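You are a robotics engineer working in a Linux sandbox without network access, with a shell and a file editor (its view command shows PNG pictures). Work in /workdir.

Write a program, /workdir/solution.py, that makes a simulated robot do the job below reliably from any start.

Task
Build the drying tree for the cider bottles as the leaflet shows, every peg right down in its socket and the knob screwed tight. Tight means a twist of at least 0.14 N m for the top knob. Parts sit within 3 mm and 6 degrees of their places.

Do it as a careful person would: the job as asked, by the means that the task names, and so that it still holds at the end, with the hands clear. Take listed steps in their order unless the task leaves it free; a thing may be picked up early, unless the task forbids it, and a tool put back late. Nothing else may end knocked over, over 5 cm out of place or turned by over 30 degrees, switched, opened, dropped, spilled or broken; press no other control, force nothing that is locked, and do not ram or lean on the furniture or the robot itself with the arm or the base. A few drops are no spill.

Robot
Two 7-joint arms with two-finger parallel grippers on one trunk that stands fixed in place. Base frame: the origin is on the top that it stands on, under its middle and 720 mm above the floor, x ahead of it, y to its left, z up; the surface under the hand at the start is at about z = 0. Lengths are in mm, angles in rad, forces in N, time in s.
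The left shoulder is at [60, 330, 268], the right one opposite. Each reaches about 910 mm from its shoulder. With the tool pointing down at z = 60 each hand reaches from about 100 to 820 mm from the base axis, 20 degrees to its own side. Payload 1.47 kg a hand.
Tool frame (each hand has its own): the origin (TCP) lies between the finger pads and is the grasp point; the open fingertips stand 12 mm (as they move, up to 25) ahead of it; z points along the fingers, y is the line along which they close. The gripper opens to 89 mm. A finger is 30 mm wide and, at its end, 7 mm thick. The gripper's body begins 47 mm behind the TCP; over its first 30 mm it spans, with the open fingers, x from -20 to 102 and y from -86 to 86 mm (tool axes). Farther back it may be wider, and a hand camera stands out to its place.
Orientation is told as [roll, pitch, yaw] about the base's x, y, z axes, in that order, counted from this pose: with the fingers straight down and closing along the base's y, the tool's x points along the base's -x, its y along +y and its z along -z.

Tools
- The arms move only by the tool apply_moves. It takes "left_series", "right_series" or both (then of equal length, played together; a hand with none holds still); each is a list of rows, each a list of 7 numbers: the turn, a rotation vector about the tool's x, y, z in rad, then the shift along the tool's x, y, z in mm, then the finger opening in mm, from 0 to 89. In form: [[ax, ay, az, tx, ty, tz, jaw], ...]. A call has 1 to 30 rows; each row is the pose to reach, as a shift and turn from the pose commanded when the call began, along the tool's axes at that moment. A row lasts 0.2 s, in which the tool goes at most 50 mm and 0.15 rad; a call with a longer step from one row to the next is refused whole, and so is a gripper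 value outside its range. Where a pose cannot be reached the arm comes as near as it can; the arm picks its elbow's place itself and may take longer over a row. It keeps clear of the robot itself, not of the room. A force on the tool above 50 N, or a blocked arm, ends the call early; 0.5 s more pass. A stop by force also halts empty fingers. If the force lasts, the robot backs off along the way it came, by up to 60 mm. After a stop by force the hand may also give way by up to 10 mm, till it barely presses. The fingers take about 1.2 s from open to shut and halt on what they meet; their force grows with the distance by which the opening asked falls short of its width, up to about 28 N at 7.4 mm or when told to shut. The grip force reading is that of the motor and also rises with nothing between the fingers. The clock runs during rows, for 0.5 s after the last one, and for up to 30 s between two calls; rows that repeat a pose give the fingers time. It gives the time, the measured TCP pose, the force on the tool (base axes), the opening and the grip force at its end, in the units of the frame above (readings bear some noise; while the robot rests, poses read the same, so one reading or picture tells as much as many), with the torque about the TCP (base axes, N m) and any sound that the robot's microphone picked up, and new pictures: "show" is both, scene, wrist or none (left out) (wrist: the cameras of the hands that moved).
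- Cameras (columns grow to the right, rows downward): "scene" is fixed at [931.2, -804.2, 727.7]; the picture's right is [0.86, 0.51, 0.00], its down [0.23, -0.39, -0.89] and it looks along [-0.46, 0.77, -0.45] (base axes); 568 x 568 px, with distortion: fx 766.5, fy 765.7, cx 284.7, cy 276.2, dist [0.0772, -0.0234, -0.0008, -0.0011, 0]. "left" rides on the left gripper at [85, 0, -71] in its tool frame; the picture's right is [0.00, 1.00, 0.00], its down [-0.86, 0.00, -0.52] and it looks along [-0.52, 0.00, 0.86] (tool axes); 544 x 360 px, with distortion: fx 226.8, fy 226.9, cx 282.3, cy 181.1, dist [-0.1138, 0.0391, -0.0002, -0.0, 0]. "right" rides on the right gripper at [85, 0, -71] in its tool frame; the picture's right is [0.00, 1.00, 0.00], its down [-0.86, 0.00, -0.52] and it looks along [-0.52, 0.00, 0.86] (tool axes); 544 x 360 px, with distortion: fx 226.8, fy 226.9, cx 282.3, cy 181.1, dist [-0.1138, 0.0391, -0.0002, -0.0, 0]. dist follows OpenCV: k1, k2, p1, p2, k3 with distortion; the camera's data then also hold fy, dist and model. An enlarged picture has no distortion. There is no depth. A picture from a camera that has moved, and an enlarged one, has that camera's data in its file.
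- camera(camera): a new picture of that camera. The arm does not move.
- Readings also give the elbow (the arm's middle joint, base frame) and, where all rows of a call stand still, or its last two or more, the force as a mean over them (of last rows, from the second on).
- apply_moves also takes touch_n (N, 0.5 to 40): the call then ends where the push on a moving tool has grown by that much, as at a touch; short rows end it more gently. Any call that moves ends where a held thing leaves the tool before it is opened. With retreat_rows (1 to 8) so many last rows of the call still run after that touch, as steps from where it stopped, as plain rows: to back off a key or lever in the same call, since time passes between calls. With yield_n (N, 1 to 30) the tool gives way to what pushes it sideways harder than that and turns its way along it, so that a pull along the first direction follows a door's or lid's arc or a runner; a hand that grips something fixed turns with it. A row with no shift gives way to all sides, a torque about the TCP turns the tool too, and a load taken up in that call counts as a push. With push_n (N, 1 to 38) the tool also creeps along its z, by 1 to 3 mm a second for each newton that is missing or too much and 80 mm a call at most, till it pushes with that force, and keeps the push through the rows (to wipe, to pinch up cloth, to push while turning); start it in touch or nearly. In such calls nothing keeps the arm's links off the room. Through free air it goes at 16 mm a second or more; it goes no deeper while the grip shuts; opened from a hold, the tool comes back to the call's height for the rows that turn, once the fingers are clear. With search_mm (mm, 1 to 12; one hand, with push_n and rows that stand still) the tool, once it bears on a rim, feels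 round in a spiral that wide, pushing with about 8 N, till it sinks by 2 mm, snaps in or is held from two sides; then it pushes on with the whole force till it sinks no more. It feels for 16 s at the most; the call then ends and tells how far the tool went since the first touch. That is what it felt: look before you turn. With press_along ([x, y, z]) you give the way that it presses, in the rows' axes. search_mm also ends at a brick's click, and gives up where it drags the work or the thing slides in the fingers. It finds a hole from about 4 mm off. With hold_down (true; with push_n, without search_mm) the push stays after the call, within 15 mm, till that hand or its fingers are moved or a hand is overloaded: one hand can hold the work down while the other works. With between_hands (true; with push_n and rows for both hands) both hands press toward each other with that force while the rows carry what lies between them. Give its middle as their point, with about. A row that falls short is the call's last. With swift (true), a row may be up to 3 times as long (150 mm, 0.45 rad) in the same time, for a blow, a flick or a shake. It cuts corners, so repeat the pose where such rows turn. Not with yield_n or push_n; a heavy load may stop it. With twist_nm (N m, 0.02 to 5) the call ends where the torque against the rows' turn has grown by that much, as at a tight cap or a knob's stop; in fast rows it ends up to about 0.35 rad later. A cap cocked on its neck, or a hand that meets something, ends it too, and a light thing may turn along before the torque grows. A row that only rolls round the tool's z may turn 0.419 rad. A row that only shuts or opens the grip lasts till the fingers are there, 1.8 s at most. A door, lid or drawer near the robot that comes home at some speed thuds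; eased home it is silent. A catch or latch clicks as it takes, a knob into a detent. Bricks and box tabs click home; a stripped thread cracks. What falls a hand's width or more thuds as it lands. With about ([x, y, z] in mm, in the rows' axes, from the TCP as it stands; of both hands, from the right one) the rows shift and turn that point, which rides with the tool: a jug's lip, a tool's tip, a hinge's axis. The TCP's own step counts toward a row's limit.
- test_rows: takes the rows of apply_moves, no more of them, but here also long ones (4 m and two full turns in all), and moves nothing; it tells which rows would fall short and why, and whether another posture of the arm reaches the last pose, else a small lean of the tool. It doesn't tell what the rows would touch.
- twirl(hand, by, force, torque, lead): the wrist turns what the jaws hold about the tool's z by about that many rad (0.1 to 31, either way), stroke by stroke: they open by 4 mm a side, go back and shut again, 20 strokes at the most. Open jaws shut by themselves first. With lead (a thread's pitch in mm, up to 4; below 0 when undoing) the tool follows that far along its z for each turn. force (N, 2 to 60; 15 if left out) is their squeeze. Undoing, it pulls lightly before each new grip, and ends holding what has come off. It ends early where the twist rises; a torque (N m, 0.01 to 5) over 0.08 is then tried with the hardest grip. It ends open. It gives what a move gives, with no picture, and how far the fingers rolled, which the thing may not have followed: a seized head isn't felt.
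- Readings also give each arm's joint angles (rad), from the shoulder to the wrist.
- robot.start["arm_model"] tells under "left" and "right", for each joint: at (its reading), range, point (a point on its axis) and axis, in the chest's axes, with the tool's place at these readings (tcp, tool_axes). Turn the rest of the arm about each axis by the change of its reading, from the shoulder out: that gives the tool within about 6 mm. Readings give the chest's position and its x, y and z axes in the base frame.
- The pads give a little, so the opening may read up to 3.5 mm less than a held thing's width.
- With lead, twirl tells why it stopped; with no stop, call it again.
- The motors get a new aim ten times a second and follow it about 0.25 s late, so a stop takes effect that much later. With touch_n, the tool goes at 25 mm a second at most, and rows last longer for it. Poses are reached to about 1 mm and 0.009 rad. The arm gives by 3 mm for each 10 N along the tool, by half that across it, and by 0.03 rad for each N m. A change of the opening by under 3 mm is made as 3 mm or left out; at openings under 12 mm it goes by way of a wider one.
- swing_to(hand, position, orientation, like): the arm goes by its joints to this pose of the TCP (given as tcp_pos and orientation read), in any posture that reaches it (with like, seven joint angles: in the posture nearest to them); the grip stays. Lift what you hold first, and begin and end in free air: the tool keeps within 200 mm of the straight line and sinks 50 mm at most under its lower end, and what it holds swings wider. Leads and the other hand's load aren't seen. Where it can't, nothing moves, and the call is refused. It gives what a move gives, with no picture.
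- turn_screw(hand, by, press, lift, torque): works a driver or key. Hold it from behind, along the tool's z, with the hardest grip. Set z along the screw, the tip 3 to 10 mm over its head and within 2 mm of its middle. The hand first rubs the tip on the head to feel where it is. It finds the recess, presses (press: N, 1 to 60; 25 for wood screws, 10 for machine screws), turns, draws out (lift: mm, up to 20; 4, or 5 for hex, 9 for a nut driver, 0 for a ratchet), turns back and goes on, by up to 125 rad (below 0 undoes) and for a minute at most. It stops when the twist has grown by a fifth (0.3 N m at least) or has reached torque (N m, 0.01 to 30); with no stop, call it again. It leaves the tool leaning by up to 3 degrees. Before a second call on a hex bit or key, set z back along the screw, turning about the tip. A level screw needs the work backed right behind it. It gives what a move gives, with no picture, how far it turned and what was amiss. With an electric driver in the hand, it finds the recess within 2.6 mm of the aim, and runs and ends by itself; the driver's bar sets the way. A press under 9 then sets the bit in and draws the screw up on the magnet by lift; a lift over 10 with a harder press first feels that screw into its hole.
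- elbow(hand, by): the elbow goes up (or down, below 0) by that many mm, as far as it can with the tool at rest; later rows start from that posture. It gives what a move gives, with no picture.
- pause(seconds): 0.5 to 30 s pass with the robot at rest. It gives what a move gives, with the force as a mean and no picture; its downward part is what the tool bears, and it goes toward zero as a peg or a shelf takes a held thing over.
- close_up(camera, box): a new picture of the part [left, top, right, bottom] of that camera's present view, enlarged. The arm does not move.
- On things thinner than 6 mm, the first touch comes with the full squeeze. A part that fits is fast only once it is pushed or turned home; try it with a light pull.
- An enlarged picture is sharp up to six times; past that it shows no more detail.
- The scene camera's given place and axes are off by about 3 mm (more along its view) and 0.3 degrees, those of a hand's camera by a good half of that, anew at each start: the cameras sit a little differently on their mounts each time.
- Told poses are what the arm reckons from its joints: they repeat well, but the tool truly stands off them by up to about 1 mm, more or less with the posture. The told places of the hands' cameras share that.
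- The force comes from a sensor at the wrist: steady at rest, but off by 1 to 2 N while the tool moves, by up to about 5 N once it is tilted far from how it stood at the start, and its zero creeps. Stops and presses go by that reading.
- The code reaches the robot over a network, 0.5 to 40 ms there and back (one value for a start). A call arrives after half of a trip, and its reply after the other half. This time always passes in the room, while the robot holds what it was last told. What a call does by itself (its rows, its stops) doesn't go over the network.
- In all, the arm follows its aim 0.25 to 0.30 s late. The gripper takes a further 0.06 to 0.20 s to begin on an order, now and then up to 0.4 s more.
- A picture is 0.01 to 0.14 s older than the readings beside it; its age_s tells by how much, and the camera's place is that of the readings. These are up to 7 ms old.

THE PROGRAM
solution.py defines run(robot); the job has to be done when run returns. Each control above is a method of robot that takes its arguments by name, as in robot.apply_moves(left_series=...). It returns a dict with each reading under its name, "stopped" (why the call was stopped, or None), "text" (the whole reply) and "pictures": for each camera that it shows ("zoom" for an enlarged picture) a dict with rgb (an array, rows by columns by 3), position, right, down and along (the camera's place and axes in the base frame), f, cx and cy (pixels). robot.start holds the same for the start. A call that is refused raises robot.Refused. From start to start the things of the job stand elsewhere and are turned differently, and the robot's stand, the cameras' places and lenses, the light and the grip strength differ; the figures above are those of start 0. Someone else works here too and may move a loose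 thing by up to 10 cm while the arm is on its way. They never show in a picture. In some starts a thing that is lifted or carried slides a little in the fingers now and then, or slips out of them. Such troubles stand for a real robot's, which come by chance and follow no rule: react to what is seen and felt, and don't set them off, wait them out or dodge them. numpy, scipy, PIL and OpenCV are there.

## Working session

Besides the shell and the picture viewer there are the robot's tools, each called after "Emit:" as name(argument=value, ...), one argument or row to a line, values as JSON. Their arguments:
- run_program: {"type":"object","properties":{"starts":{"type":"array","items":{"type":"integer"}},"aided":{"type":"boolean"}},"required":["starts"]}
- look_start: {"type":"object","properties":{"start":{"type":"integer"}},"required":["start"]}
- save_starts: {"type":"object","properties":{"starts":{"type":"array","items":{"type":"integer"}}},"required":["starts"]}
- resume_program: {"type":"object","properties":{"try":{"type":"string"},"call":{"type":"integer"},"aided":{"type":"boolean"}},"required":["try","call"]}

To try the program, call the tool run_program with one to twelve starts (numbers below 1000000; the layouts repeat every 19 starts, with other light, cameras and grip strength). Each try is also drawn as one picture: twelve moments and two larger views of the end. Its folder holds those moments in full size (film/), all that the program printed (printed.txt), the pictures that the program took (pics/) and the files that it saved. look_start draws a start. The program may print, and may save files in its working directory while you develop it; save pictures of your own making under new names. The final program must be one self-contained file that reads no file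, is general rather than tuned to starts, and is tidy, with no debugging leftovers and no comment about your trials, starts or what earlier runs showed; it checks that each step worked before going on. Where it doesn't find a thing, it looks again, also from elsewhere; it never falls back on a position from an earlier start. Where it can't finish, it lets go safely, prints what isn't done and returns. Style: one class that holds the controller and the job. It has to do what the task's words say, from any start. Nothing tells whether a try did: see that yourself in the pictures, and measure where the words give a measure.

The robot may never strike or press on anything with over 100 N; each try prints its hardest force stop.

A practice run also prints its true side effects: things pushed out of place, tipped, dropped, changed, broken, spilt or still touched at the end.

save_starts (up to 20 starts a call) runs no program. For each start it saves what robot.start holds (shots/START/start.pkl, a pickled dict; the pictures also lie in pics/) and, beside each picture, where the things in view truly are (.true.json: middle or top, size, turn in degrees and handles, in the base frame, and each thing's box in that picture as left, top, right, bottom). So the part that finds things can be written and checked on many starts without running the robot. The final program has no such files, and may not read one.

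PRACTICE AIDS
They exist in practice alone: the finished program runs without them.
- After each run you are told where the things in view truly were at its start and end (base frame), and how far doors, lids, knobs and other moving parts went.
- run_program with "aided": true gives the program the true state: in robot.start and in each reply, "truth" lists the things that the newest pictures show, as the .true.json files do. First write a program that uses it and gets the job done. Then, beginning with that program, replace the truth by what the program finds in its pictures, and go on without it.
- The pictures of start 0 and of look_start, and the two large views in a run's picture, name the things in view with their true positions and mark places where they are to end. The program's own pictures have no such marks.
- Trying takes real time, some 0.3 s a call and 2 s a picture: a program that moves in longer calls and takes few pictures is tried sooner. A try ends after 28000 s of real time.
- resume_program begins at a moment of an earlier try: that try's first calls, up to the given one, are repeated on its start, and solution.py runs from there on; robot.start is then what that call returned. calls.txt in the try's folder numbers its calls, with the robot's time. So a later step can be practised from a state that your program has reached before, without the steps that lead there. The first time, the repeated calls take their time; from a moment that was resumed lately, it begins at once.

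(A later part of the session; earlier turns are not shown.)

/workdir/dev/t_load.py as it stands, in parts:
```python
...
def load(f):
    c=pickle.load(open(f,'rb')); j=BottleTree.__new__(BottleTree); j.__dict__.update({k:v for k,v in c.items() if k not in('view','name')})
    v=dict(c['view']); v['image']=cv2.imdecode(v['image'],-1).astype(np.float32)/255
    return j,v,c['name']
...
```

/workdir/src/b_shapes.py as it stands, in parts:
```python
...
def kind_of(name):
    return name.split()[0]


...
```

```bash
cd /workdir && cat src/e_see.py src/z_run.py
```

```text
    # ------------------------------------------------------------------ seeing

    def view(self, camera, picture):
        axes = Rotation.from_matrix([picture["right"], picture["down"], picture["along"]]).as_matrix().T
        view = dict(camera=camera, f=np.array([picture["f"], picture.get("fy", picture["f"])]),
                    c=np.array([picture["cx"], picture["cy"]]), dist=picture.get("dist", (0, 0)),
                    image=cv2.GaussianBlur(picture["rgb"].astype(np.float32) / 255, (0, 0), 0.7))
        return seen_from(view, frame(picture["position"], axes) @ self.mount[camera])

    def wide(self, camera):
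        return self.view(camera, self.call("camera", camera=camera)["pictures"][camera])

    def zoom(self, hand, names, margin=15.0, form=None):
        """An enlarged picture of the parts, with a margin round them."""
        lens, tool = self.lens[hand]
        points = np.vstack([place(self.where(name), (form or shape_of(name))["edges"][:, 0]) for name in names])
        points = (points[:, None] + margin * np.vstack([np.eye(3), -np.eye(3)])).reshape(-1, 3)
        size = np.array(lens["image"].shape[1::-1])
        pixels = np.clip(project(lens, place(tool @ inverse(self.pose(hand)), points)), 0, size)
        half = np.maximum(np.ptp(pixels, axis=0) / 2, size / 10)
        middle = np.clip((pixels.min(0) + pixels.max(0)) / 2, half, size - half)
        corners = np.clip([middle - half, middle + half], 0, size).astype(int)
        return self.view(hand, self.call("close_up", camera=hand, box=corners.ravel().tolist())["pictures"]["zoom"])

    def screens(self, view, name):
        """The solids that may hide a part in a view: the other parts, the fingers and the other arm."""
        solids = self.capsules("solids", [name])
        for hand in HANDS:
            if hand != view["camera"]:
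                solids += [(p - 0.8 * r * Z, p + 0.8 * r * Z, r) for p, _, r in self.balls(hand)]
                continue
            half = self.state[hand + "_grip_width"] / 2
            tip = 25 - 13 * (half / 44.5) ** 2
            solids += placed(self.pose(hand), [rod for side in (-1, 1) for rod in (
                *(((x, side * (half + 5), tip - 40), (x, side * (half + 5), tip + 1), 6.5) for x in (-10, 0, 10)),
                *(((x, side * (half + 12), tip - 60), (x, side * (half + 10), tip - 6), 7) for x in (-9, 9)),
                ((0, side * (half + 22), tip - 32), (0, side * 45, -65), 19))])
        return solids

    def standing(self, name):
        """A part's pose, set upright at the height of what it stands on."""
        pose = self.where(name)
        height = {"dish": HUB_TOP, "red": HUB_TOP + TIER_H, "green": HUB_TOP + 2 * TIER_H}.get(self.parts[name][0], 0)
        return upright((*pose[:2, 3], height), yaw_of(pose))

    def measure(self, view, name, span=14.0, form=None):
        """Looks for a standing part within span of where it is thought to be and notes its pose."""
        form, pose, solids = form or shape_of(name), self.standing(name), self.screens(view, name)
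        step = max(1.5, span / 8)
        steps, play = np.arange(-span, span + 0.1, step), form["period"] / 2 if form["period"] <= SIXTH else span / 90
        turns = np.linspace(-play, play, 2 * int(np.ceil(play * form["size"] / step / 1.5)) + 1)
        found = best_pose(view, form, [rolled(pose, angle) for angle in turns],
                          lattice(steps, steps, (0,)).reshape(-1, 3), solids, step)
        sway = 0.003 if self.parts[name][0] == "table" else 0.008
        found, share = fit(view, form, found, found, (5, 5, 2, sway, sway, 0.1), solids, step)
        if share < 0.5:
            return False
        self.note(name, rolled(found, wrap(yaw_of(found) - yaw_of(pose), form["period"] or np.pi)
                               + yaw_of(pose) - yaw_of(found)))
        if self.parts[name][0] == "table":
            self.ground[name] = found
        return True

    def measure_lean(self, view, peg):
        """Notes how a peg leans in its rack."""
        rack, local = self.parts[peg]
        pose, solids = self.where(rack) @ frame(np.round(local[:3, 3] / 26) * 26 * (1, 1, 0) + 6 * Z), self.screens(view, peg)
        pivot = ahead(pose, 12)
        leans = lattice(*[np.linspace(-0.1, 0.1, 9)] * 2, (0,)).reshape(-1, 3)
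        for poses in ([pose], [pivot @ frame(axes=turn(lean)) @ frame(Z * -12) for lean in leans]):
            found = best_pose(view, SHAPES["peg"], poses, np.zeros((1, 3)), solids, 2.0)
            found, share = fit(view, SHAPES["peg"], found, pivot, (0.5, 0.5, 0.3, 0.02, 0.02, 1e-3), solids, 2.0)
            if share > 0.45:
                self.note(peg, found)
                return
        self.note(peg, pose)

    def measure_load(self, view, hand):
        """Notes how the held part sits in the fingers: it may have slid and turned between the pads."""
        name, = self.on(hand)
        form, pose, tool, solids = shape_of(name), self.where(name), self.pose(hand), self.screens(view, name)
        spread = (1.5, 1, 5, 0.01, 0.05, 0.02)
        found, share = fit(view, form, pose, tool, spread, solids, 2.0)
        poses = [tool @ frame(axes=turn(Y * angle)) @ self.parts[name][1] for angle in np.arange(-0.3, 0.31, 0.025)]
        shifts = lattice((-6, -4, -2, 0, 2, 4, 6), (0,), np.arange(-16, 17, 2)).reshape(-1, 3) @ tool[:3, :3].T
        slid, its_share = fit(view, form, best_pose(view, form, poses, shifts, solids, 2.0), tool, spread, solids, 2.0)
        if its_share > share + 0.08:
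            found, share = slid, its_share
        if share > 0.35:
            self.note(name, found)
        return share > 0.35

    def spot(self, hand):
        """Looks for the missing parts in all that a hand's camera sees."""
        view = self.wide(hand)
        for name in list(self.missing):
            last = self.where(name)
            for pose in self.candidates(view, name):
                period = shape_of(name)["period"]
                self.note(name, rolled(pose, yaw_of(last) - yaw_of(pose) + wrap(yaw_of(pose) - yaw_of(last), np.pi)
                                       * (period > SIXTH)))
                if self.measure(self.zoom(hand, [name], 25), name, 24):
                    self.missing.remove(name)
                    break
            else:
                self.note(name, last)

    def candidates(self, view, name):
        """Where a view suggests a missing part is, leaving out the other parts' places and the robot."""
        taken = [self.where(other) for other in self.on("table") if other not in self.missing]
        robot = [solid for solid in self.screens(view, name) if solid[0][2] > 150] + MAST
        return [pose for pose in likely_places(view, kind_of(name), 0.0)
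                if all(distance(pose, other) > 60 for other in taken)
                and not hidden(place(pose, [Z * 25]), view["eye"], robot)[0]]

    def hover(self, hand, point, height, views=()):
        """Brings a hand's camera over a point, or to its side where that is out of reach or among the views."""
        offsets = [(side, roll) for side in (0, -130, 130, -260, 260) for roll in ROLLS]
        courses = [[frame(point, turn(Z * roll) @ DOWN) @ frame((-50, side, -height))] for side, roll in offsets]
        lens, tool = self.lens[hand]
        eyes = np.array([place(pose @ inverse(tool), lens["eye"]) for pose, in courses])
        repeats = sum(np.maximum(0, 220 - np.linalg.norm(eyes - view["eye"], axis=1)) for view in views)
        self.approach(hand, courses, extra=np.abs(offsets)[:, 0] / 60 + repeats / 10)

    def find(self, hands=HANDS):
        """Looks for the missing parts: from where the hands are, where the scene camera suggests, and all over."""
        for hand in hands:
            if self.missing:
                self.spot(hand)
        if not self.missing:
            return
        scene = self.wide("scene")
        hints = [self.ground[name][:3, 3] for name in self.missing if name in self.ground]
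        hints += [pose[:3, 3] for name in self.missing for pose in self.candidates(scene, name)[:1]]
        for hand, point in [("left" if point[1] > 0 else "right", point) for point in hints] + SURVEY:
            try:
                self.hover(hand, point, 390)
            except RuntimeError:
                continue
            self.spot(hand)
            if not self.missing:
                return
        raise RuntimeError("not found: " + ", ".join(self.missing))

    def sight(self, hand, name):
        """Measures a part, or the rack that it stands in, from where the hand is. Says whether it was there."""
        holder = self.parts[name][0]
        if kind_of(holder) != "rack":
            return self.measure(self.zoom(hand, [name]), name)
        view = self.zoom(hand, [name, holder], 8)
        if not self.measure(view, holder):
            return False
        self.measure_lean(view, name)
        return True

    def inspect(self, hand, name):
        """Measures a part from above, searching for it if it has been moved."""
        for _ in range(3):
            lowest = self.lowest(name)
            if lowest in self.missing:
                self.find([hand])
            height = max([place(self.where(other), Z * 130)[2] for other in self.parts if self.lowest(other) == lowest])
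            self.hover(hand, self.where(name)[:3, 3] * (1, 1, 0), height + (150 if self.on(hand) else 100))
            if self.sight(hand, name) and (name != "dish" or self.read_hub(hand)):
                return
            self.missing.append(lowest)
        raise RuntimeError(f"can't make out the {name}")

    def read_hub(self, hand):
        """Measures how the dish's spigot is turned."""
        dish = self.where("dish")
        if not self.measure(self.zoom(hand, ["dish"], 8, SHAPES["hub"]), "dish", 4.5, SHAPES["hub"]):
            return False
        self.note("dish", rolled(dish, yaw_of(self.where("dish")) - yaw_of(dish)))
        return True

    def calibrate(self, hand):
        """Finds the error of a hand camera's told pose from views of the dish at several heights and rolls."""
        stops = ((240, 0), (240, 2.1), (135, 3.2), (135, 1.6), (135, 0))
        courses = [[frame(self.where("dish")[:3, 3] + up * Z, turn(Z * (roll + by)) @ DOWN) for up, by in stops]
                   for roll in ROLLS]
        views = []
        for pose in courses[self.approach(hand, courses)]:
            self.move(hand, pose)
            view = self.zoom(hand, ["dish"], 8)
            if not self.measure(view, "dish"):
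                self.lose("dish")
            views.append((view, self.screens(view, "dish")))
        mount, share = fit_mount(views, SHAPES["dish"], self.standing("dish"))
        if share < 0.5:
            raise RuntimeError(f"the {hand} camera's views of the dish disagree")
        self.mount[hand] = self.mount[hand] @ mount


def run(robot):
    BottleTree(robot).build()
```

```bash
cd /workdir && cat src/f_job.py
```

```text
    # ------------------------------------------------------------------ handling parts

    def lose(self, name):
        self.missing.append(self.lowest(name))
        raise RuntimeError(f"the {name} is not where it was")

    def check_load(self, hand):
        for name in self.on(hand):
            if abs(self.state[hand + "_grip_width"] - GRIPS[kind_of(name)][1]) > 4:
                self.note(name, self.where(name), "table")
                raise RuntimeError(f"the {name} slipped out of the {hand} hand")

    def holding(self, names):
        """The hand that holds one of these parts, and which; or None twice."""
        return next(((self.parts[name][0], name) for name in names if self.parts[name][0] in HANDS), (None, None))

    def pick_courses(self, name, pose, tilt):
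        return [[ahead(pose, up) @ grip_on(name, tilt, roll) for up in (85, 0, 140)] for roll in ROLLS]

    def put_courses(self, name, seats, grip):
        rolls = (0, STROKE / 2, STROKE, STROKE / 2) if name == "knob" else (0,)
        return [[poised(name, seat) @ grip, *(rolled(seat @ grip, roll) for roll in rolls),
                 ahead(seat @ grip, -85)] for seat in seats]

    def efforts(self, hand, name, poses, putting):
        """For each pose and tilt: the cost of taking the part from there, or of putting it there."""
        courses = [course for pose in poses for tilt in TILTS for course in (
            self.put_courses(name, [rolled(pose, roll) for roll in ROLLS], grip_on(name, tilt)) if putting
            else self.pick_courses(name, pose, tilt))]
        jaw, self.jaw[hand] = self.jaw[hand], GRIPS[kind_of(name)][2]
        cost = self.postures(hand, courses, name, alone=True)[1]
        self.jaw[hand] = jaw
        return cost.reshape(len(poses), len(TILTS), -1).min(2) + 5 * np.abs(TILTS)

    def choose(self, name, seat, hands=HANDS):
        """The hand and the tilt that suit both where a part is and where it goes."""
        cost = np.array([self.efforts(hand, name, [self.where(name)], False)[0]
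                         + self.efforts(hand, name, [seat], True)[0] for hand in hands])
        if cost.min() >= NO_WAY:
            raise RuntimeError(f"the {name} or its place is out of reach")
        hand, tilt = np.unravel_index(cost.argmin(), cost.shape)
        return hands[hand], TILTS[tilt]

    def better_hand(self, name, courses, extra=0.0):
        return min(HANDS, key=lambda hand: (self.postures(hand, courses, name, alone=True)[1] + extra).min()
                   - (hand == self.at_work))

    def reach_for(self, hand, name, courses):
        """Brings the open fingers round a part. It is measured on the way down, in case it has been moved."""
        self.set_jaw(hand, GRIPS[kind_of(name)][2])
        grip = inverse(self.where(name)) @ courses[self.approach(hand, courses, name)][1]
        for up in (85, 45):
            self.move(hand, ahead(self.where(name), up) @ grip)
            if not self.sight(hand, name):
                self.lose(name)
        self.move(hand, ahead(self.where(name), 40) @ grip, settle=0)
        self.move(hand, self.where(name) @ grip, pace=5, touch_n=6)

    def fetch(self, hand, name, tilt):
        """Picks a part up."""
        height, width, _ = GRIPS[kind_of(name)]
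        self.reach_for(hand, name, self.pick_courses(name, self.where(name), tilt))
        if abs(self.set_jaw(hand, 0) - width) > 3:
            raise RuntimeError(f"the fingers missed the {name}")
        held = inverse(self.pose(hand)) @ self.where(name)
        self.parts[name] = hand, shifted(held, -Y * place(held, Z * height))
        self.move(hand, shifted(self.pose(hand), 35 * self.where(name)[:3, 2]), pace=10, settle=0)
        self.move(hand, shifted(self.pose(hand), 105 * Z))

    def carry(self, hand, name, pose):
        self.move(hand, pose @ inverse(self.parts[name][1]))

    def bring(self, hand, name, base, seats):
        """Lines the held part up just over one of the seats on the base, and returns that seat."""
        entry = ENTRY[kind_of(name)]
        for _ in range(3):
            last = self.where(base)
            courses = self.put_courses(name, [last @ seat for seat in seats], inverse(self.parts[name][1]))
            seat = seats[self.approach(hand, courses, name)]
            for _ in range(3):
                self.carry(hand, name, poised(name, self.where(base) @ seat))
                view = self.zoom(hand, [name, base], 10)
                self.measure_load(view, hand)
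                if not self.measure(view, base) or distance(last, self.where(base)) > 12:
                    break
                if distance(self.where(name), poised(name, self.where(base) @ seat)) < 3:
                    self.carry(hand, name, ahead(self.where(base) @ seat, entry + 8))
                    return self.where(base) @ seat
            self.inspect(hand, base)
        raise RuntimeError(f"can't line up the {name} with the {base}")

    def push_down(self, hand, seat, grip, push):
        """Goes down a seat's axis till the hand pushes so hard. Returns how far short of the seat that is."""
        self.line(hand, ahead(seat, -3 - ARM_GIVE * push) @ grip, pace=2, touch_n=push)
        return (inverse(seat @ grip) @ self.pose(hand))[2, 3] / grip[2, 2]

    def lower(self, hand, name, seat, push):
        return self.push_down(hand, seat, inverse(self.parts[name][1]), push)

    def insert(self, hand, name, seat, push):
        """Lowers the held part, feeling round for the way in if it lands on the rim. Returns how short it stays."""
        rim, short = ENTRY[kind_of(name)] - 5, self.lower(hand, name, seat, push)
        if short > rim:
            self.line(hand, self.pose(hand), push_n=10, search_mm=4, press_along=(-self.parts[name][1][:3, 2]).tolist())
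            short = (inverse(seat) @ self.where(name))[2, 3]
        if short > rim:
            raise RuntimeError(f"the {name} does not go into its place")
        return short

    def release(self, hand, name, holder, pose):
        """Lets go of a part that sits at this pose and draws the hand back."""
        self.note(name, pose, holder)
        self.set_jaw(hand, GRIPS[kind_of(name)][2])
        self.move(hand, ahead(self.pose(hand), -85))

    def set_down(self, hand, name):
        """Stands the held tier or knob on a free part of the table."""
        dish = self.where("dish")[:3, 3]
        spots = np.array([dish + share * (pose[:3, 3] - dish) for pose in self.ground.values()
                          for share in (0.6, 0.7, 0.8, 0.9, 1.0)]) * (1, 1, 0)
        room = gap_to_capsules(spots + 20 * Z, self.capsules("hull", [name])) - shape_of(name)["size"]
        spots = spots[(room > 15) & (np.linalg.norm(spots - dish, axis=1) > 140)]
        spots = spots[self.efforts(hand, name, [frame(spot) for spot in spots], False)[:, 0].argsort()[:3]]
        seats, grip = [upright(spot, roll) for spot in spots for roll in ROLLS], inverse(self.parts[name][1])
        seat = seats[self.approach(hand, [[ahead(seat, up) @ grip for up in (85, 0)] for seat in seats], name)]
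        self.carry(hand, name, ahead(seat, 25))
        self.lower(hand, name, seat, 4)
        self.release(hand, name, "table", seat)

    def check_down(self, hand, name):
        """Looks whether a tier or the knob is right down on its base."""
        if not self.measure(self.zoom(hand, [name]), name, 6):
            self.inspect(hand, name)
        if abs(self.where(name)[2, 3] - self.standing(name)[2, 3]) > 2.5:
            raise RuntimeError(f"the {name} is not right down")

    # ------------------------------------------------------------------ the job

    def get_ready(self):
        for hand in HANDS:
            self.calibrate(hand)
        self.inspect("right", "dish")

    def put_tier(self, name):
        """Sets a tier on its spigot."""
        (base, seat), hand = SEATS[name], self.holding([name])[0]
        if self.parts[name][0] != base:
            if not hand:
                hand, tilt = self.choose(name, self.where(base) @ seat)
                self.fetch(hand, name, tilt)
            seat = self.bring(hand, name, base, [rolled(seat, k * SIXTH) for k in range(6)])
            if self.insert(hand, name, seat, 10) > 4:
                raise RuntimeError(f"the {name} tier does not go on its spigot")
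            self.release(hand, name, base, seat)
        self.check_down(self.at_work, name)

    def put_pegs(self, tier):
        while self.proud or self.free_sockets(tier):
            if self.proud:
                self.press_home(self.proud, tier)
            else:
                self.put_peg(tier)

    def free_sockets(self, tier):
        taken = [self.parts[peg][1] for peg in self.on(tier) if peg in PEGS]
        return [k for k in range(6) if all(distance(socket_seat(k), peg) > 10 for peg in taken)]

    def next_peg(self, tier):
        """Shares the loose pegs out to the free sockets. Returns the hardest job on this tier: peg, socket, hand."""
        pegs = [peg for peg in PEGS if self.parts[peg][0] not in ("red", "green")]
        sockets = [(name, k) for name in ("red", "green") for k in self.free_sockets(name)]
        taking = np.array([[self.efforts(hand, peg, [self.where(peg)], False)[0] for peg in pegs] for hand in HANDS])
        parts, putting = dict(self.parts), []
        for name, k in sockets:
            if name != tier:
                self.parts.update(green=SEATS["green"], knob=SEATS["knob"])
            putting.append([self.efforts(hand, pegs[0], [self.where(name) @ socket_seat(k)], True)[0] for hand in HANDS])
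        self.parts = parts
        cost = (taking[:, :, None] + np.swapaxes(putting, 0, 1)[:, None]).min(3)
        cost[HANDS.index(self.at_work)] -= 0.5
        pairs = [(i, j) for i, j in zip(*linear_sum_assignment(cost.min(0))) if sockets[j][0] == tier]
        i, j = max(pairs, key=lambda pair: cost[(slice(None), *pair)].min())
        return pegs[i], sockets[j][1], HANDS[cost[:, i, j].argmin()]

    def put_peg(self, tier):
        """Pushes a peg into a socket as hard as the fingers can without its sliding in them."""
        hand, peg = self.holding(PEGS)
        sockets = self.free_sockets(tier)
        if not hand:
            peg, k, hand = self.next_peg(tier)
            self.fetch(hand, peg, self.choose(peg, self.where(tier) @ socket_seat(k), [hand])[1])
            sockets = [k]
        seat = self.bring(hand, peg, tier, [rolled(socket_seat(k), roll) for k in sockets for roll in ROLLS])
        if not -2.5 < self.insert(hand, peg, seat, 16) < 1.0:
            self.proud = peg
        self.release(hand, peg, tier, seat)

    def press_home(self, peg, tier):
        """Presses on a peg's top with the palm, and feels how far it still stands out."""
        palms = [palm_on_peg(tilt, roll) for tilt in TILTS for roll in ROLLS]
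        seat, extra = self.where(peg), 5 * np.abs(np.repeat(TILTS, len(ROLLS)))
        courses = [[ahead(ahead(seat, 25) @ palm, -70), ahead(seat, 25) @ palm, seat @ palm] for palm in palms]
        hand = self.better_hand(peg, courses, extra)
        self.set_jaw(hand, GRIPS["peg"][2])
        palm = palms[self.approach(hand, courses, peg, extra)]
        if not self.sight(hand, tier):
            self.lose(tier)
        seat = self.where(peg)
        for push in (28, 38):
            self.move(hand, ahead(seat, 25) @ palm)
            short = self.push_down(hand, seat, palm, push)
            self.move(hand, shifted(self.pose(hand), 30 * seat[:3, 2]))
            if short < 1.5:
                break
        self.move(hand, self.way_out)
        if not -6 < short < 2.5:
            raise RuntimeError(f"the {peg} is not right down in its socket")
        self.proud = None

    def put_knob(self):
        """Screws the knob onto the green tier's stud."""
        seat, hand = SEATS["knob"][1], self.holding(["knob"])[0]
        if self.parts["knob"][0] == "green":
            hand = self.at_work
            self.reach_for(hand, "knob", self.put_courses(
                "knob", [rolled(self.where("knob"), roll) for roll in ROLLS], grip_on("knob", 0.0)))
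        else:
            if not hand:
                hand, tilt = self.choose("knob", self.where("green") @ seat)
                self.fetch(hand, "knob", tilt)
            if abs(grip_tilt(inverse(self.parts["knob"][1]))) > 0.1:
                self.set_down(hand, "knob")
                self.fetch(hand, "knob", 0.0)
            self.lower(hand, "knob", self.bring(hand, "knob", "green", [rolled(seat, roll) for roll in ROLLS]), 4)
            self.note("knob", self.where("knob"), "green")
        self.tighten(hand)
        self.release(hand, "knob", "green", self.where("green") @ seat)
        self.check_down(hand, "knob")

    def tighten(self, hand):
        """Turns the knob stroke by stroke, following it down its thread, till it takes the full twist."""
        start, left = self.pose(hand), self.parts["knob"][1][2, 3] - TIER_H
        for strokes in range(1, 25):
            reply = self.call("twirl", hand=hand, by=STROKE, force=20, torque=KNOB_TORQUE, lead=THREAD_PITCH)
            self.jaw[hand] = reply[hand + "_grip_width"]
            if "torque asked" in reply["text"]:
                return
            self.move(hand, ahead(start, min(strokes * STROKE / (2 * np.pi) * THREAD_PITCH, left)))
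        raise RuntimeError("the knob does not get tight")

    def twist_of(self, tier):
        """How far a tier is turned from its place in the tree."""
        return wrap(yaw_of(self.where(tier)) - yaw_of(self.where("dish")) - SIXTH / 2 * (tier == "red"), SIXTH)

    def centre_tiers(self):
        """Turns the tiers to the middle of their play. The green one takes the red one along."""
        for _ in range(3):
            courses = [[ahead(rolled(self.where("green"), roll), TIER_H + up) @ frame(axes=DOWN) for up in (85, 1)]
                       for roll in ROLLS]
            hand = self.better_hand("green", courses)
            self.set_jaw(hand, GRIPS["green"][2])
            self.approach(hand, courses, "green")
            if not (self.sight(hand, "red") and self.sight(hand, "green")):
                self.lose("green")
            red = self.twist_of("red")
            if max(abs(red), abs(self.twist_of("green"))) < 0.035:
                return
            self.reach_for(hand, "green", courses)
            self.set_jaw(hand, 0)
            middle = rolled(self.pose(hand), self.twist_of("green"))
            if abs(red) > 0.02:
                self.line(hand, rolled(middle, np.sign(red) * SPIGOT_PLAY))
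            self.line(hand, middle)
            self.release(hand, "green", "red", rolled(self.where("green"), -self.twist_of("green")))

    def back_out(self):
        """Takes the hand at work back to where it went in."""
        hand = self.at_work
        if self.way_out is not None:
            self.shunned.append(self.way_out)
            if not self.on(hand) and not self.jaw[hand]:
                self.set_jaw(hand, min(89.0, self.state[hand + "_grip_width"] + 24))
            self.line(hand, self.way_out, pace=15)

    def attempt(self, step, *arguments):
        """Does a step, trying afresh after a setback. Says whether it is done."""
        for tried in range(8):
            try:
                if tried:
                    self.back_out()
                self.find([self.at_work] if self.at_work else HANDS)
                step(*arguments)
                return True
            except (RuntimeError, self.robot.Refused) as setback:
                print("Setback:", setback)
        return False

    def clear_hands(self):
        self.make_way(self.at_work, [])

    def build(self):
        steps = [("finding the parts", self.get_ready), ("the red tier", self.put_tier, "red"),
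                 ("the red tier's pegs", self.put_pegs, "red"), ("the green tier", self.put_tier, "green"),
                 ("the knob", self.put_knob), ("the green tier's pegs", self.put_pegs, "green"),
                 ("centring the tiers", self.centre_tiers), ("parking the hands", self.clear_hands)]
        for i, (_, *step) in enumerate(steps):
            if not self.attempt(*step):
                print("Not done:", ", ".join(step[0] for step in steps[i:]))
                return
```

```bash
cd /workdir && cat dev/dbg.py dev/build.sh dev/full.py dev/dropx.py dev/droplib.py dev/t_load.py dev/lib.py dev/t_plan.py dev/jlib.py; ls runs; ls start0 start0/pics
```

```text
import pickle, time, os
LOG = open('log.txt', 'w')
np.set_printoptions(suppress=True, precision=2, linewidth=220)
def log(*a): print(*a, file=LOG, flush=True)
TRUE = {'dish': 'drip dish', 'red': 'red tier', 'green': 'green tier', 'knob': 'top knob', 'peg': 'bottle peg'}
KEYS = ('jaw', 'mount', 'missing', 'parts', 'ground', 'at_work', 'proud', 'way_out', 'shunned')
class Halt(Exception): pass
class D(BottleTree):
    n = 0; views = 0; keep = True; halt_on_slip = False
    def __init__(s, robot, state=None):
        if 'left' not in robot.start['pictures'] or 'right' not in robot.start['pictures']:
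            robot.start['pictures'] = {h: robot.camera(camera=h)['pictures'][h] for h in HANDS}
        BottleTree.__init__(s, robot)
        if state: s.__dict__.update(pickle.load(open('/workdir/runs/' + state, 'rb')))
    def dump(s): pickle.dump({k: getattr(s, k) for k in KEYS if hasattr(s, k)}, open(f'state{s.n:03d}.pkl', 'wb'))
    def call(s, control, **a):
        s.n += 1
        try: r = BottleTree.call(s, control, **a)
        except s.robot.Refused as e: log(s.n, 'REFUSED', control, str(e)[:300]); s.n -= 0; raise
        h = a.get('hand') or ('left' if 'left_series' in a else 'right')
        if control not in ('camera', 'close_up'):
            extra = [l.replace('the force on the tool changed by as much as was asked', 'TOUCH').split('; the commanded pose')[0] for l in r['text'].split('\n') if l and not l.startswith(('left', 'right', 'chest', 't:'))]
            log(f'  {s.n}', r['t'], control[:5], h[0], {k: v for k, v in a.items() if 'series' not in k and k not in ('hand', 'like', 'orientation', 'position', 'press_along', 'lead', 'force', 'torque')} or '',
                r[h + '_tcp_pos'], r[h + '_orientation'], 'F', r[h + '_contact_force'], 'w', r[h + '_grip_width'], r[h + '_grasp_force'], str(extra)[:400] if extra else '',
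                *((s.joints(h), r['stopped']) if control == 'twirl' else ()))
        return r
    def truth(s): return [(t['name'], t['centre'], t['yaw'], t['tilt']) for t in s.state.get('truth') or []]
    def err(s, name):
        k = kind_of(name); T = [t for t in s.state.get('truth') or [] if t['name'] == TRUE.get(k)]
        if not T: return ''
        mid = {'dish': 35, 'red': 67.5, 'green': 62.5, 'knob': 18, 'peg': 60}[k]; p = s.where(name); c = place(p, Z * mid)
        t = min(T, key=lambda t: np.linalg.norm(c - t['centre']))
        y = '' if k == 'peg' else '%.1f' % np.degrees(wrap(yaw_of(p) - np.radians(t['yaw'] + 30 * (k == 'dish')), SIXTH / (1 + (k == 'knob'))))
        return f"err {c - t['centre']} yaw {y} tilt {np.degrees(tilt_of(p)):.1f}/{t['tilt']}"
    def save(s, view, name, form=None):
        if not s.keep: return
        s.views += 1
        im = (view['image'] * 255).astype(np.uint8); im = cv2.resize(im, None, fx=2, fy=2, interpolation=cv2.INTER_CUBIC)
        pts = outline(form or shape_of(name), s.where(name), view['eye'], s.screens(view, name))[0]
        for u in project(view, pts): cv2.circle(im, tuple(int(x) for x in np.round((u + .5) * 2 - .5)), 1, (255, 255, 0), -1)
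        cv2.imwrite(f'v{s.n:03d}_{name.replace(" ", "")}.jpg', im[..., ::-1], [cv2.IMWRITE_JPEG_QUALITY, 80])
    def case(s, view, name, kind):
        v = dict(view, image=cv2.imencode('.png', np.round(view['image'] * 255).astype(np.uint8))[1])
        pickle.dump(dict(view=v, name=name, state={k: x for k, x in s.state.items() if k not in ('pictures', 'text', 'arm_model')}, **{k: getattr(s, k) for k in KEYS if hasattr(s, k)}, arms=s.arms), open(f'case{s.n:03d}_{kind}.pkl', 'wb'))
    def measure(s, view, name, span=14.0, form=None):
        old = s.where(name); ok = BottleTree.measure(s, view, name, span, form); p = s.where(name)
        if not ok: s.case(view, name, 'miss')
        log(f'  {s.n} measure', name, ok, 'share %.2f' % SHARES[-1], p[:3, 3], 'yaw %.1f' % np.degrees(yaw_of(p)), 'moved', p[:3, 3] - old[:3, 3], s.err(name)); s.save(view, name, form); return ok
    def measure_lean(s, view, peg):
        r = BottleTree.measure_lean(s, view, peg); log(f'  {s.n} lean', peg, 'share %.2f' % SHARES[-1], s.err(peg)); s.save(view, peg); return r
    def measure_load(s, view, hand):
        name = s.on(hand)[0]; s.case(view, name, 'load'); old = s.parts[name][1]; ok = BottleTree.measure_load(s, view, hand); d = s.parts[name][1] @ inverse(old)
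        log(f'  {s.n} load', name, ok, 'shares', np.array(SHARES[-2:]), 'slid', d[:3, 3], np.degrees(Rotation.from_matrix(d[:3, :3]).as_rotvec()), s.err(name)); s.save(view, name); return ok
    def travel(s, hand, courses, joints, cost):
        i = BottleTree.travel(s, hand, courses, joints, cost); log('  travel', hand, 'cost %.1f' % cost[i], 'posture off', abs(s.joints(hand) - joints[i, 0]).max().round(2)); return i
    def check_load(s, hand):
        held = s.on(hand); parts = dict(s.parts)
        try: BottleTree.check_load(s, hand)
        except RuntimeError as e:
            log(s.n, 'SLIP', e, s.state['text'][-300:]); after, s.parts = s.parts, parts; s.dump(); s.parts = after
            if s.halt_on_slip:
                s.call('pause', seconds=2)
                for c in ('scene', *HANDS): s.call('camera', camera=c); log('  truth', c, s.truth())
                raise Halt(f'{e} at call {s.n - 4}')
            raise
SHARES = []
_fit = fit
def fit(*a):
    r = _fit(*a); SHARES.append(r[1]); return r
def _wrap(name):
    f = getattr(BottleTree, name)
    def g(s, *a, **k):
        log(f'{s.n} t={s.state["t"]} {name}', *[x for x in a if not isinstance(x, np.ndarray) and not isinstance(x, list)])
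        if name in ('put_tier', 'put_peg', 'put_knob', 'centre_tiers', 'press_home'): s.dump()
        try: r = f(s, *a, **k)
        except RuntimeError as e: log(f'{s.n} FAIL in {name}:', e); raise
        if name == 'calibrate': log('mount', s.mount[a[0]][:3, 3], 1e3 * Rotation.from_matrix(s.mount[a[0]][:3, :3]).as_rotvec())
        if name == 'push_down': log('  short %.1f' % r)
        if name == 'centre_tiers': log('  twists', np.degrees([s.twist_of('red'), s.twist_of('green')]), s.truth()[:3])
        return r
    setattr(D, name, g)
for _n in 'find calibrate inspect put_tier put_peg put_knob fetch bring push_down release set_down press_home tighten centre_tiers back_out'.split(): _wrap(_n)
#!/bin/bash
# build.sh [dbg]  -> solution.py
cd /workdir
if [ -n "$1" ]; then cat src/{a_head,b_shapes,c_class,c_kin,d_move,e_see,f_job}.py dev/dbg.py dev/$1.py > solution.py
else cat src/{a_head,b_shapes,c_class,c_kin,d_move,e_see,f_job,z_run}.py > solution.py; fi
python -m py_compile solution.py && wc -l solution.py
def run(robot):
    j = D(robot); j.halt_on_slip = True; t0 = time.process_time()
    try: j.build()
    except Halt as e: print('HALT', e)
    print('calls', j.n, 't', j.state['t'], 'cpu %.0f' % (time.process_time() - t0))
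class S(D):
    keep = False
    def sight(s, hand, name): return True
    def everything(s):
        T = {}
        for c in ('scene',):
            for t in s.call('camera', camera=c)['truth']: T[t['name'], tuple(t['centre'])] = t
        return list(T.values())
    def from_truth(s, T, racks=True):
        for n, m in TRUE.items():
            for t in T:
                if t['name'] == m and n != 'peg' and t['tilt'] < 5 and t['centre'][2] < 70:
                    s.note(n, upright((*t['centre'][:2], 0), np.radians(t['yaw'] + 30 * (n == 'dish'))), 'table'); s.ground[n] = s.where(n)
        pegs = sorted([t for t in T if t['name'] == 'bottle peg'], key=lambda t: t['centre'][0] + 2 * t['centre'][1])
        if len(pegs) == 12 and racks:
            for k in (0, 1):
                g = pegs[6 * k:6 * k + 6]; n = f'rack {k}'
                s.note(n, upright(np.mean([t['centre'] for t in g], 0) * (1, 1, 0), np.radians(g[0]['yaw'])), 'table'); s.ground[n] = s.where(n)
    def pack(s, v): return dict(v, image=cv2.imencode('.png', np.round(v['image'] * 255).astype(np.uint8))[1])
    def drop(s, name, goal):
        k = kind_of(name); home = s.where(name)
        hand, tilt = s.choose(name, home)
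        s.set_jaw(hand, GRIPS[k][2]); s.approach(hand, s.pick_courses(name, home, tilt), name); s.from_truth(s.everything(), False)
        s.fetch(hand, name, tilt); top = s.where(name)[:3, 3]; u = s.rng.uniform(0, 1); grip = inverse(s.parts[name][1])
        s.approach(hand, [[upright(top + u * (goal - top), r) @ grip] for r in ROLLS], name)
        at = s.where(name); s.note(name, frame(Z * -5000), 'table'); s.dump()
        before = [t['centre'] for t in s.everything()]
        s.set_jaw(hand, 89); s.call('pause', seconds=3); s.dump()
        T = s.everything() + s.call('camera', camera=hand)['truth']
        T = [t for t in T if t['name'] == TRUE[k] and (k != 'peg' or t['tilt'] > 20 and t['tilt'] < 160 and min(np.linalg.norm(np.subtract(t['centre'], b)) for b in before) > 3)]
        if not T: print(name, 'from', at[:3, 3].round(), 'gone'); return
        t = T[0]; p = np.array(t['centre']); print(s.n, name, 'from', at[:3, 3].round(), 'to', p, 'tilt', t['tilt'])
        if p[2] < -10: return
        out = dict(name=name, truth=t, at=at, first=s.pack(s.wide(hand)), views=[], wides=[], screens=[]); s.note(name, frame(p - Z * 20))
        hand = 'left' if p[1] > -50 else 'right'; views = []
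        ball = dict(edges=np.array([[Z * 20, X]]))
        for i in range(3):
            s.hover(hand, p * (1, 1, 0), 220, views); views.append(s.zoom(hand, [name], 50 if k == 'knob' else 100, ball))
            out['views'].append(s.pack(views[-1])); out['screens'].append(s.screens(views[-1], name))
            if i == 0: out['wides'] = [s.pack(s.wide(hand)), s.pack(s.wide('scene'))]
        out.update(state={k: x for k, x in s.state.items() if k not in ('pictures', 'text', 'arm_model')}, **{k: getattr(s, k) for k in KEYS}, arms=s.arms)
        pickle.dump(out, open(f'drop{s.n:03d}_{k}.pkl', 'wb'))
def run(robot):
    j = S(robot); j.from_truth(j.everything()); j.missing = []; j.rng = np.random.default_rng(int(abs(j.where('dish')[0, 3] * 7 + j.where('dish')[1, 3])))
    if len(j.ground) < 6:
        j.missing = [n for n in ("dish", "red", "green", "knob", "rack 0", "rack 1") if n not in j.ground]
        j.find()
    d = j.where('dish')[:3, 3]
    for name, z in (('knob', 320), ('peg 8', 200), ('green', 230), ('peg 2', 200), ('red', 110)):
        try: j.drop(name, d + z * Z)
        except (Halt, RuntimeError) as e: print('HALT', name, e)
exec(open('/workdir/dev/lib.py').read())
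def unpack(v): return dict(v,image=cv2.imdecode(v['image'],-1).astype(np.float32)/255)
def load_drop(f):
    c=pickle.load(open(f,'rb')); j=BottleTree.__new__(BottleTree); j.__dict__.update({k:v for k,v in c.items() if k in('jaw','mount','missing','parts','ground','at_work','state','arms')}); j.dice=np.random.default_rng(0)
    c['views']=[unpack(v) for v in c['views']]; c['wides']=[unpack(v) for v in c['wides']]; c['first']=unpack(c['first']); c['file']=f
    return j,c
def drops(kind): return sorted(glob.glob(f'/workdir/runs/*/drop*_{kind}.pkl'))
import sys, glob, pickle
sys.path.insert(0,'/workdir/dev')
from lib import *
def load(f):
    c=pickle.load(open(f,'rb')); j=BottleTree.__new__(BottleTree); j.__dict__.update({k:v for k,v in c.items() if k not in('view','name')})
    v=dict(c['view']); v['image']=cv2.imdecode(v['image'],-1).astype(np.float32)/255
    return j,v,c['name']
def true_centre(j,name):
    k=kind_of(name); N={'red':'red tier','green':'green tier','knob':'top knob','peg':'bottle peg'}[k]
    mid={'red':67.5,'green':62.5,'knob':18,'peg':60}[k]; c=place(j.where(name),Z*mid)
    t=min([t for t in j.state['truth'] if t['name']==N],key=lambda t:np.linalg.norm(c-t['centre']))
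    return c-t['centre'], np.degrees(tilt_of(j.where(name)))-t['tilt']
if __name__=='__main__':
    ims=[]
    for f in sorted(glob.glob('runs/022_*/case*_load.pkl')):
        j,v,n=load(f)
        if kind_of(n)!='peg': continue
        e,dt=true_centre(j,n); tool=j.pose(v['camera'])
        print(f[14:-9],n,'tilt %.1f'%grip_tilt(inverse(j.parts[n][1])),np.round(e@tool[:3,:3],1),'%.1f'%dt)
import pickle,json,time,sys,glob,os
ORDER='a_head b_shapes c_class c_kin d_move e_see f_job'.split()
exec(compile(''.join(open(f'/workdir/src/{n}.py').read() for n in ORDER),'lib_src','exec'))
sys.path.insert(0,'/workdir/dev'); from mont import mont
np.set_printoptions(suppress=True,precision=2,linewidth=200)
class Rb:
    class Refused(Exception): pass
def truth_of(i):
    T={}
    for cam in('scene','left','right'):
        for t in json.load(open(f'/workdir/shots/{i}/pics/000_{cam}.true.json'))['things']: T[t['name'],tuple(t['centre'])]=t
    return list(T.values())
def true_poses(T):
    out={}
    for n,m in(('dish','drip dish'),('red','red tier'),('green','green tier'),('knob','top knob')):
        for t in T:
            if t['name']==m: out[n]=upright((*t['centre'][:2],t['foot_top_z'][0]),np.radians(t['yaw']+(30 if n=='dish' else 0)))
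    pegs=[t for t in T if t['name']=='bottle peg']
    if len(pegs)==12:
        pegs.sort(key=lambda t:t['centre'][0]+2*t['centre'][1])
        for k in(0,1):
            g=pegs[6*k:6*k+6]; out[f'rack {k}']=upright(np.mean([t['centre'] for t in g],0)*(1,1,0),np.radians(g[0]['yaw']))
    return out
def mk(i,cls=None):
    r=Rb(); r.start=pickle.load(open(f'/workdir/shots/{i}/start.pkl','rb')); return (cls or BottleTree)(r)
def draw(view,pts,s=2,col=(255,255,0),im=None):
    if im is None: im=cv2.resize((view['image']*255).astype(np.uint8),None,fx=s,fy=s,interpolation=cv2.INTER_CUBIC)
    for u in project(view,pts): cv2.circle(im,tuple(int(x) for x in np.round((u+.5)*s-.5)),1,col,-1)
    return im
exec(open('dev/lib.py').read())
class S(BottleTree):
    notes=None
    def setq(s,h,q):
        T=s.tool_at(h,q)[0]; s.state[h+'_joint angles']=q; s.state[h+'_tcp_pos']=T[:3,3]; s.state[h+'_orientation']=Rotation.from_matrix(T[:3,:3]@DOWN).as_euler('xyz')
    def call(s,c,**a):
        s.n+=1
        if c=='swing_to': s.setq(a['hand'],np.array(a['like'])); s.sw+=1
        if c=='apply_moves':
            h='left' if 'left_series' in a else 'right'; P=s.pose(h); q=s.joints(h)[None]
            r=np.array(a[h+'_series'][-1]); q,ok=s.solve(h,(P@frame(r[3:6],turn(r[:3])))[None],q,15); s.setq(h,q[0])
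            s.state[h+'_grip_width']=r[6] if r[6] else s.w
        return dict(s.state,stopped=None,text='torque asked')
    def zoom(s,*a,**k): return dict(axes=np.eye(3))
    def measure(s,*a,**k): return True
    measure_load=measure_lean=measure
    def calibrate(s,hand):
        stops = ((240, 0), (240, 2.1), (135, 3.2), (135, 1.6), (135, 0))
        courses = [[frame(s.where("dish")[:3, 3] + up * Z, turn(Z * (roll + by)) @ DOWN) for up, by in stops] for roll in ROLLS]
        for pose in courses[s.approach(hand, courses)]: s.move(hand, pose)
    def fetch(s,h,n,t): s.w=GRIPS[kind_of(n)][1]; s.notes.append(f'{h[0].upper()}{n.replace("peg ","")}'+(f'/{t}' if t else '')); BottleTree.fetch(s,h,n,t)
    def push_down(s,h,seat,grip,push):
        s.move(h,seat@grip)
        if push==28 and abs(grip_tilt(grip))>0.1: s.notes.append('p%.1f'%grip_tilt(grip))
        return 1.2 if push==16 else 0
    def travel(s,h,courses,joints,cost):
        try: i=BottleTree.travel(s,h,courses,joints,cost)
        except RuntimeError:
            k=cost.argmin(); o=HANDS[h=='left']; print('travel',s.notes,h,np.sort(cost)[:3],joints[k,0],courses[k][0][:3,3],s.clearance(h,np.vstack([s.joints(h),joints[k]])),s.joints(o),s.postures(h,courses,(s.on(h)+[None])[0],alone=True)[1].min()); raise
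        if cost[i]>10: s.notes.append(f'[{cost[i]:.0f}]')
        return i
    def twist_of(s,t): return 0.05
for i in map(int,sys.argv[1:]):
    j=mk(i,S); j.notes=[]; j.n=j.sw=0; P=true_poses(truth_of(i))
    if len(P)<6: P=true_poses(pickle.load(open(f'tmp/truth{i}.pkl','rb')))
    for n,p in P.items(): j.note(n,p); j.ground[n]=p
    j.missing=[]; t0=time.time()
    j.build()
    print(i,'%.0fs'%(time.time()-t0),j.n,j.sw,' '.join(j.notes),flush=True)
import pickle,json,time,sys
src=open('src/a_head.py').read()+"\nclass J:\n"+open('src/c_kin.py').read()
exec(src)
np.set_printoptions(suppress=True,precision=1,linewidth=200)
class Rb: pass
def mk(i):
    j=J(); j.robot=Rb(); j.robot.start=j.state=pickle.load(open(f'shots/{i}/start.pkl','rb')); j.arms={h:j.read_arm(h) for h in HANDS}; j.jaw=dict(left=89,right=89)
    j.joints=lambda h: np.array(j.state[h+'_joint angles'])
    return j,json.load(open(f'shots/{i}/pics/000_scene.true.json'))['things']
002_start1
003_start13
004_start12
005_start18
006_start18
007_start18
008_start18
009_start2
010_start0
010_start11
010_start13
010_start4
011_start2
012_start2
013_start10
013_start13
013_start18
013_start2
014_start13
015_start13
016_start13
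017_start2
018_start2
019_start2
020_start2
021_start2
022_start19
022_start20
022_start22
022_start23
022_start24
022_start32
023_start24
023_start25
023_start26
023_start27
023_start28
023_start29
023_start30
023_start31
023_start33
023_start34
023_start35
023_start36
024_start19
025_start19
026_start19
026_start20
026_start21
026_start22
026_start23
026_start24
026_start25
026_start26
026_start27
026_start28
start0:
pics

start0/pics:
000_left.json
000_left.png
000_right.json
000_right.png
000_scene.json
000_scene.png
```

```bash
cd /workdir && cat dev/mont.py && cat > dev/t_show.py <<'E'
exec(open('/workdir/dev/t_load.py').read().split("if __name__")[0])
fs=sorted(glob.glob('runs/022_*/case*_load.pkl')); ims=[]
pegs=[f for f in fs if kind_of(pickle.load(open(f,'rb'))['name'])=='peg']
print(len(fs),len(pegs),glob.glob('runs/023_*/case*'))
for f in pegs[::8][:9]:
    j,v,n=load(f); ims.append((v['image']*255).astype(np.uint8))
im=np.vstack([np.hstack(ims[i:i+3]) for i in range(0,len(ims)-2,3)]); cv2.imwrite('tmp/a.png',im[...,::-1]); print(im.shape)
E
OMP_NUM_THREADS=1 python dev/t_show.py
```

```text
import sys,pickle
from PIL import Image
def mont(ims,cols,out,scale=1):
    ims=[Image.fromarray(i) if not isinstance(i,Image.Image) else i for i in ims]
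    if scale!=1: ims=[i.resize((int(i.size[0]*scale),int(i.size[1]*scale)),Image.LANCZOS) for i in ims]
    W=max(i.size[0] for i in ims);H=max(i.size[1] for i in ims)
    m=Image.new('RGB',(W*cols,H*((len(ims)+cols-1)//cols)))
    for j,i in enumerate(ims): m.paste(i,((j%cols)*W,(j//cols)*H))
    m.save(out)
if __name__=='__main__':
    ims=[]
    for f in sys.argv[3:]:
        if f.endswith('.pkl'):
            d=pickle.load(open(f,'rb')); ims.append(d.get('zoom',d['pic'])['rgb'])
        else: ims.append(Image.open(f).convert('RGB'))
    mont(ims,int(sys.argv[2]),sys.argv[1])
88 69 ['runs/023_start34/case155_slid.pkl', 'runs/023_start27/case019_slid.pkl', 'runs/023_start27/case155_slid.pkl']
(1074, 1632, 3)
```

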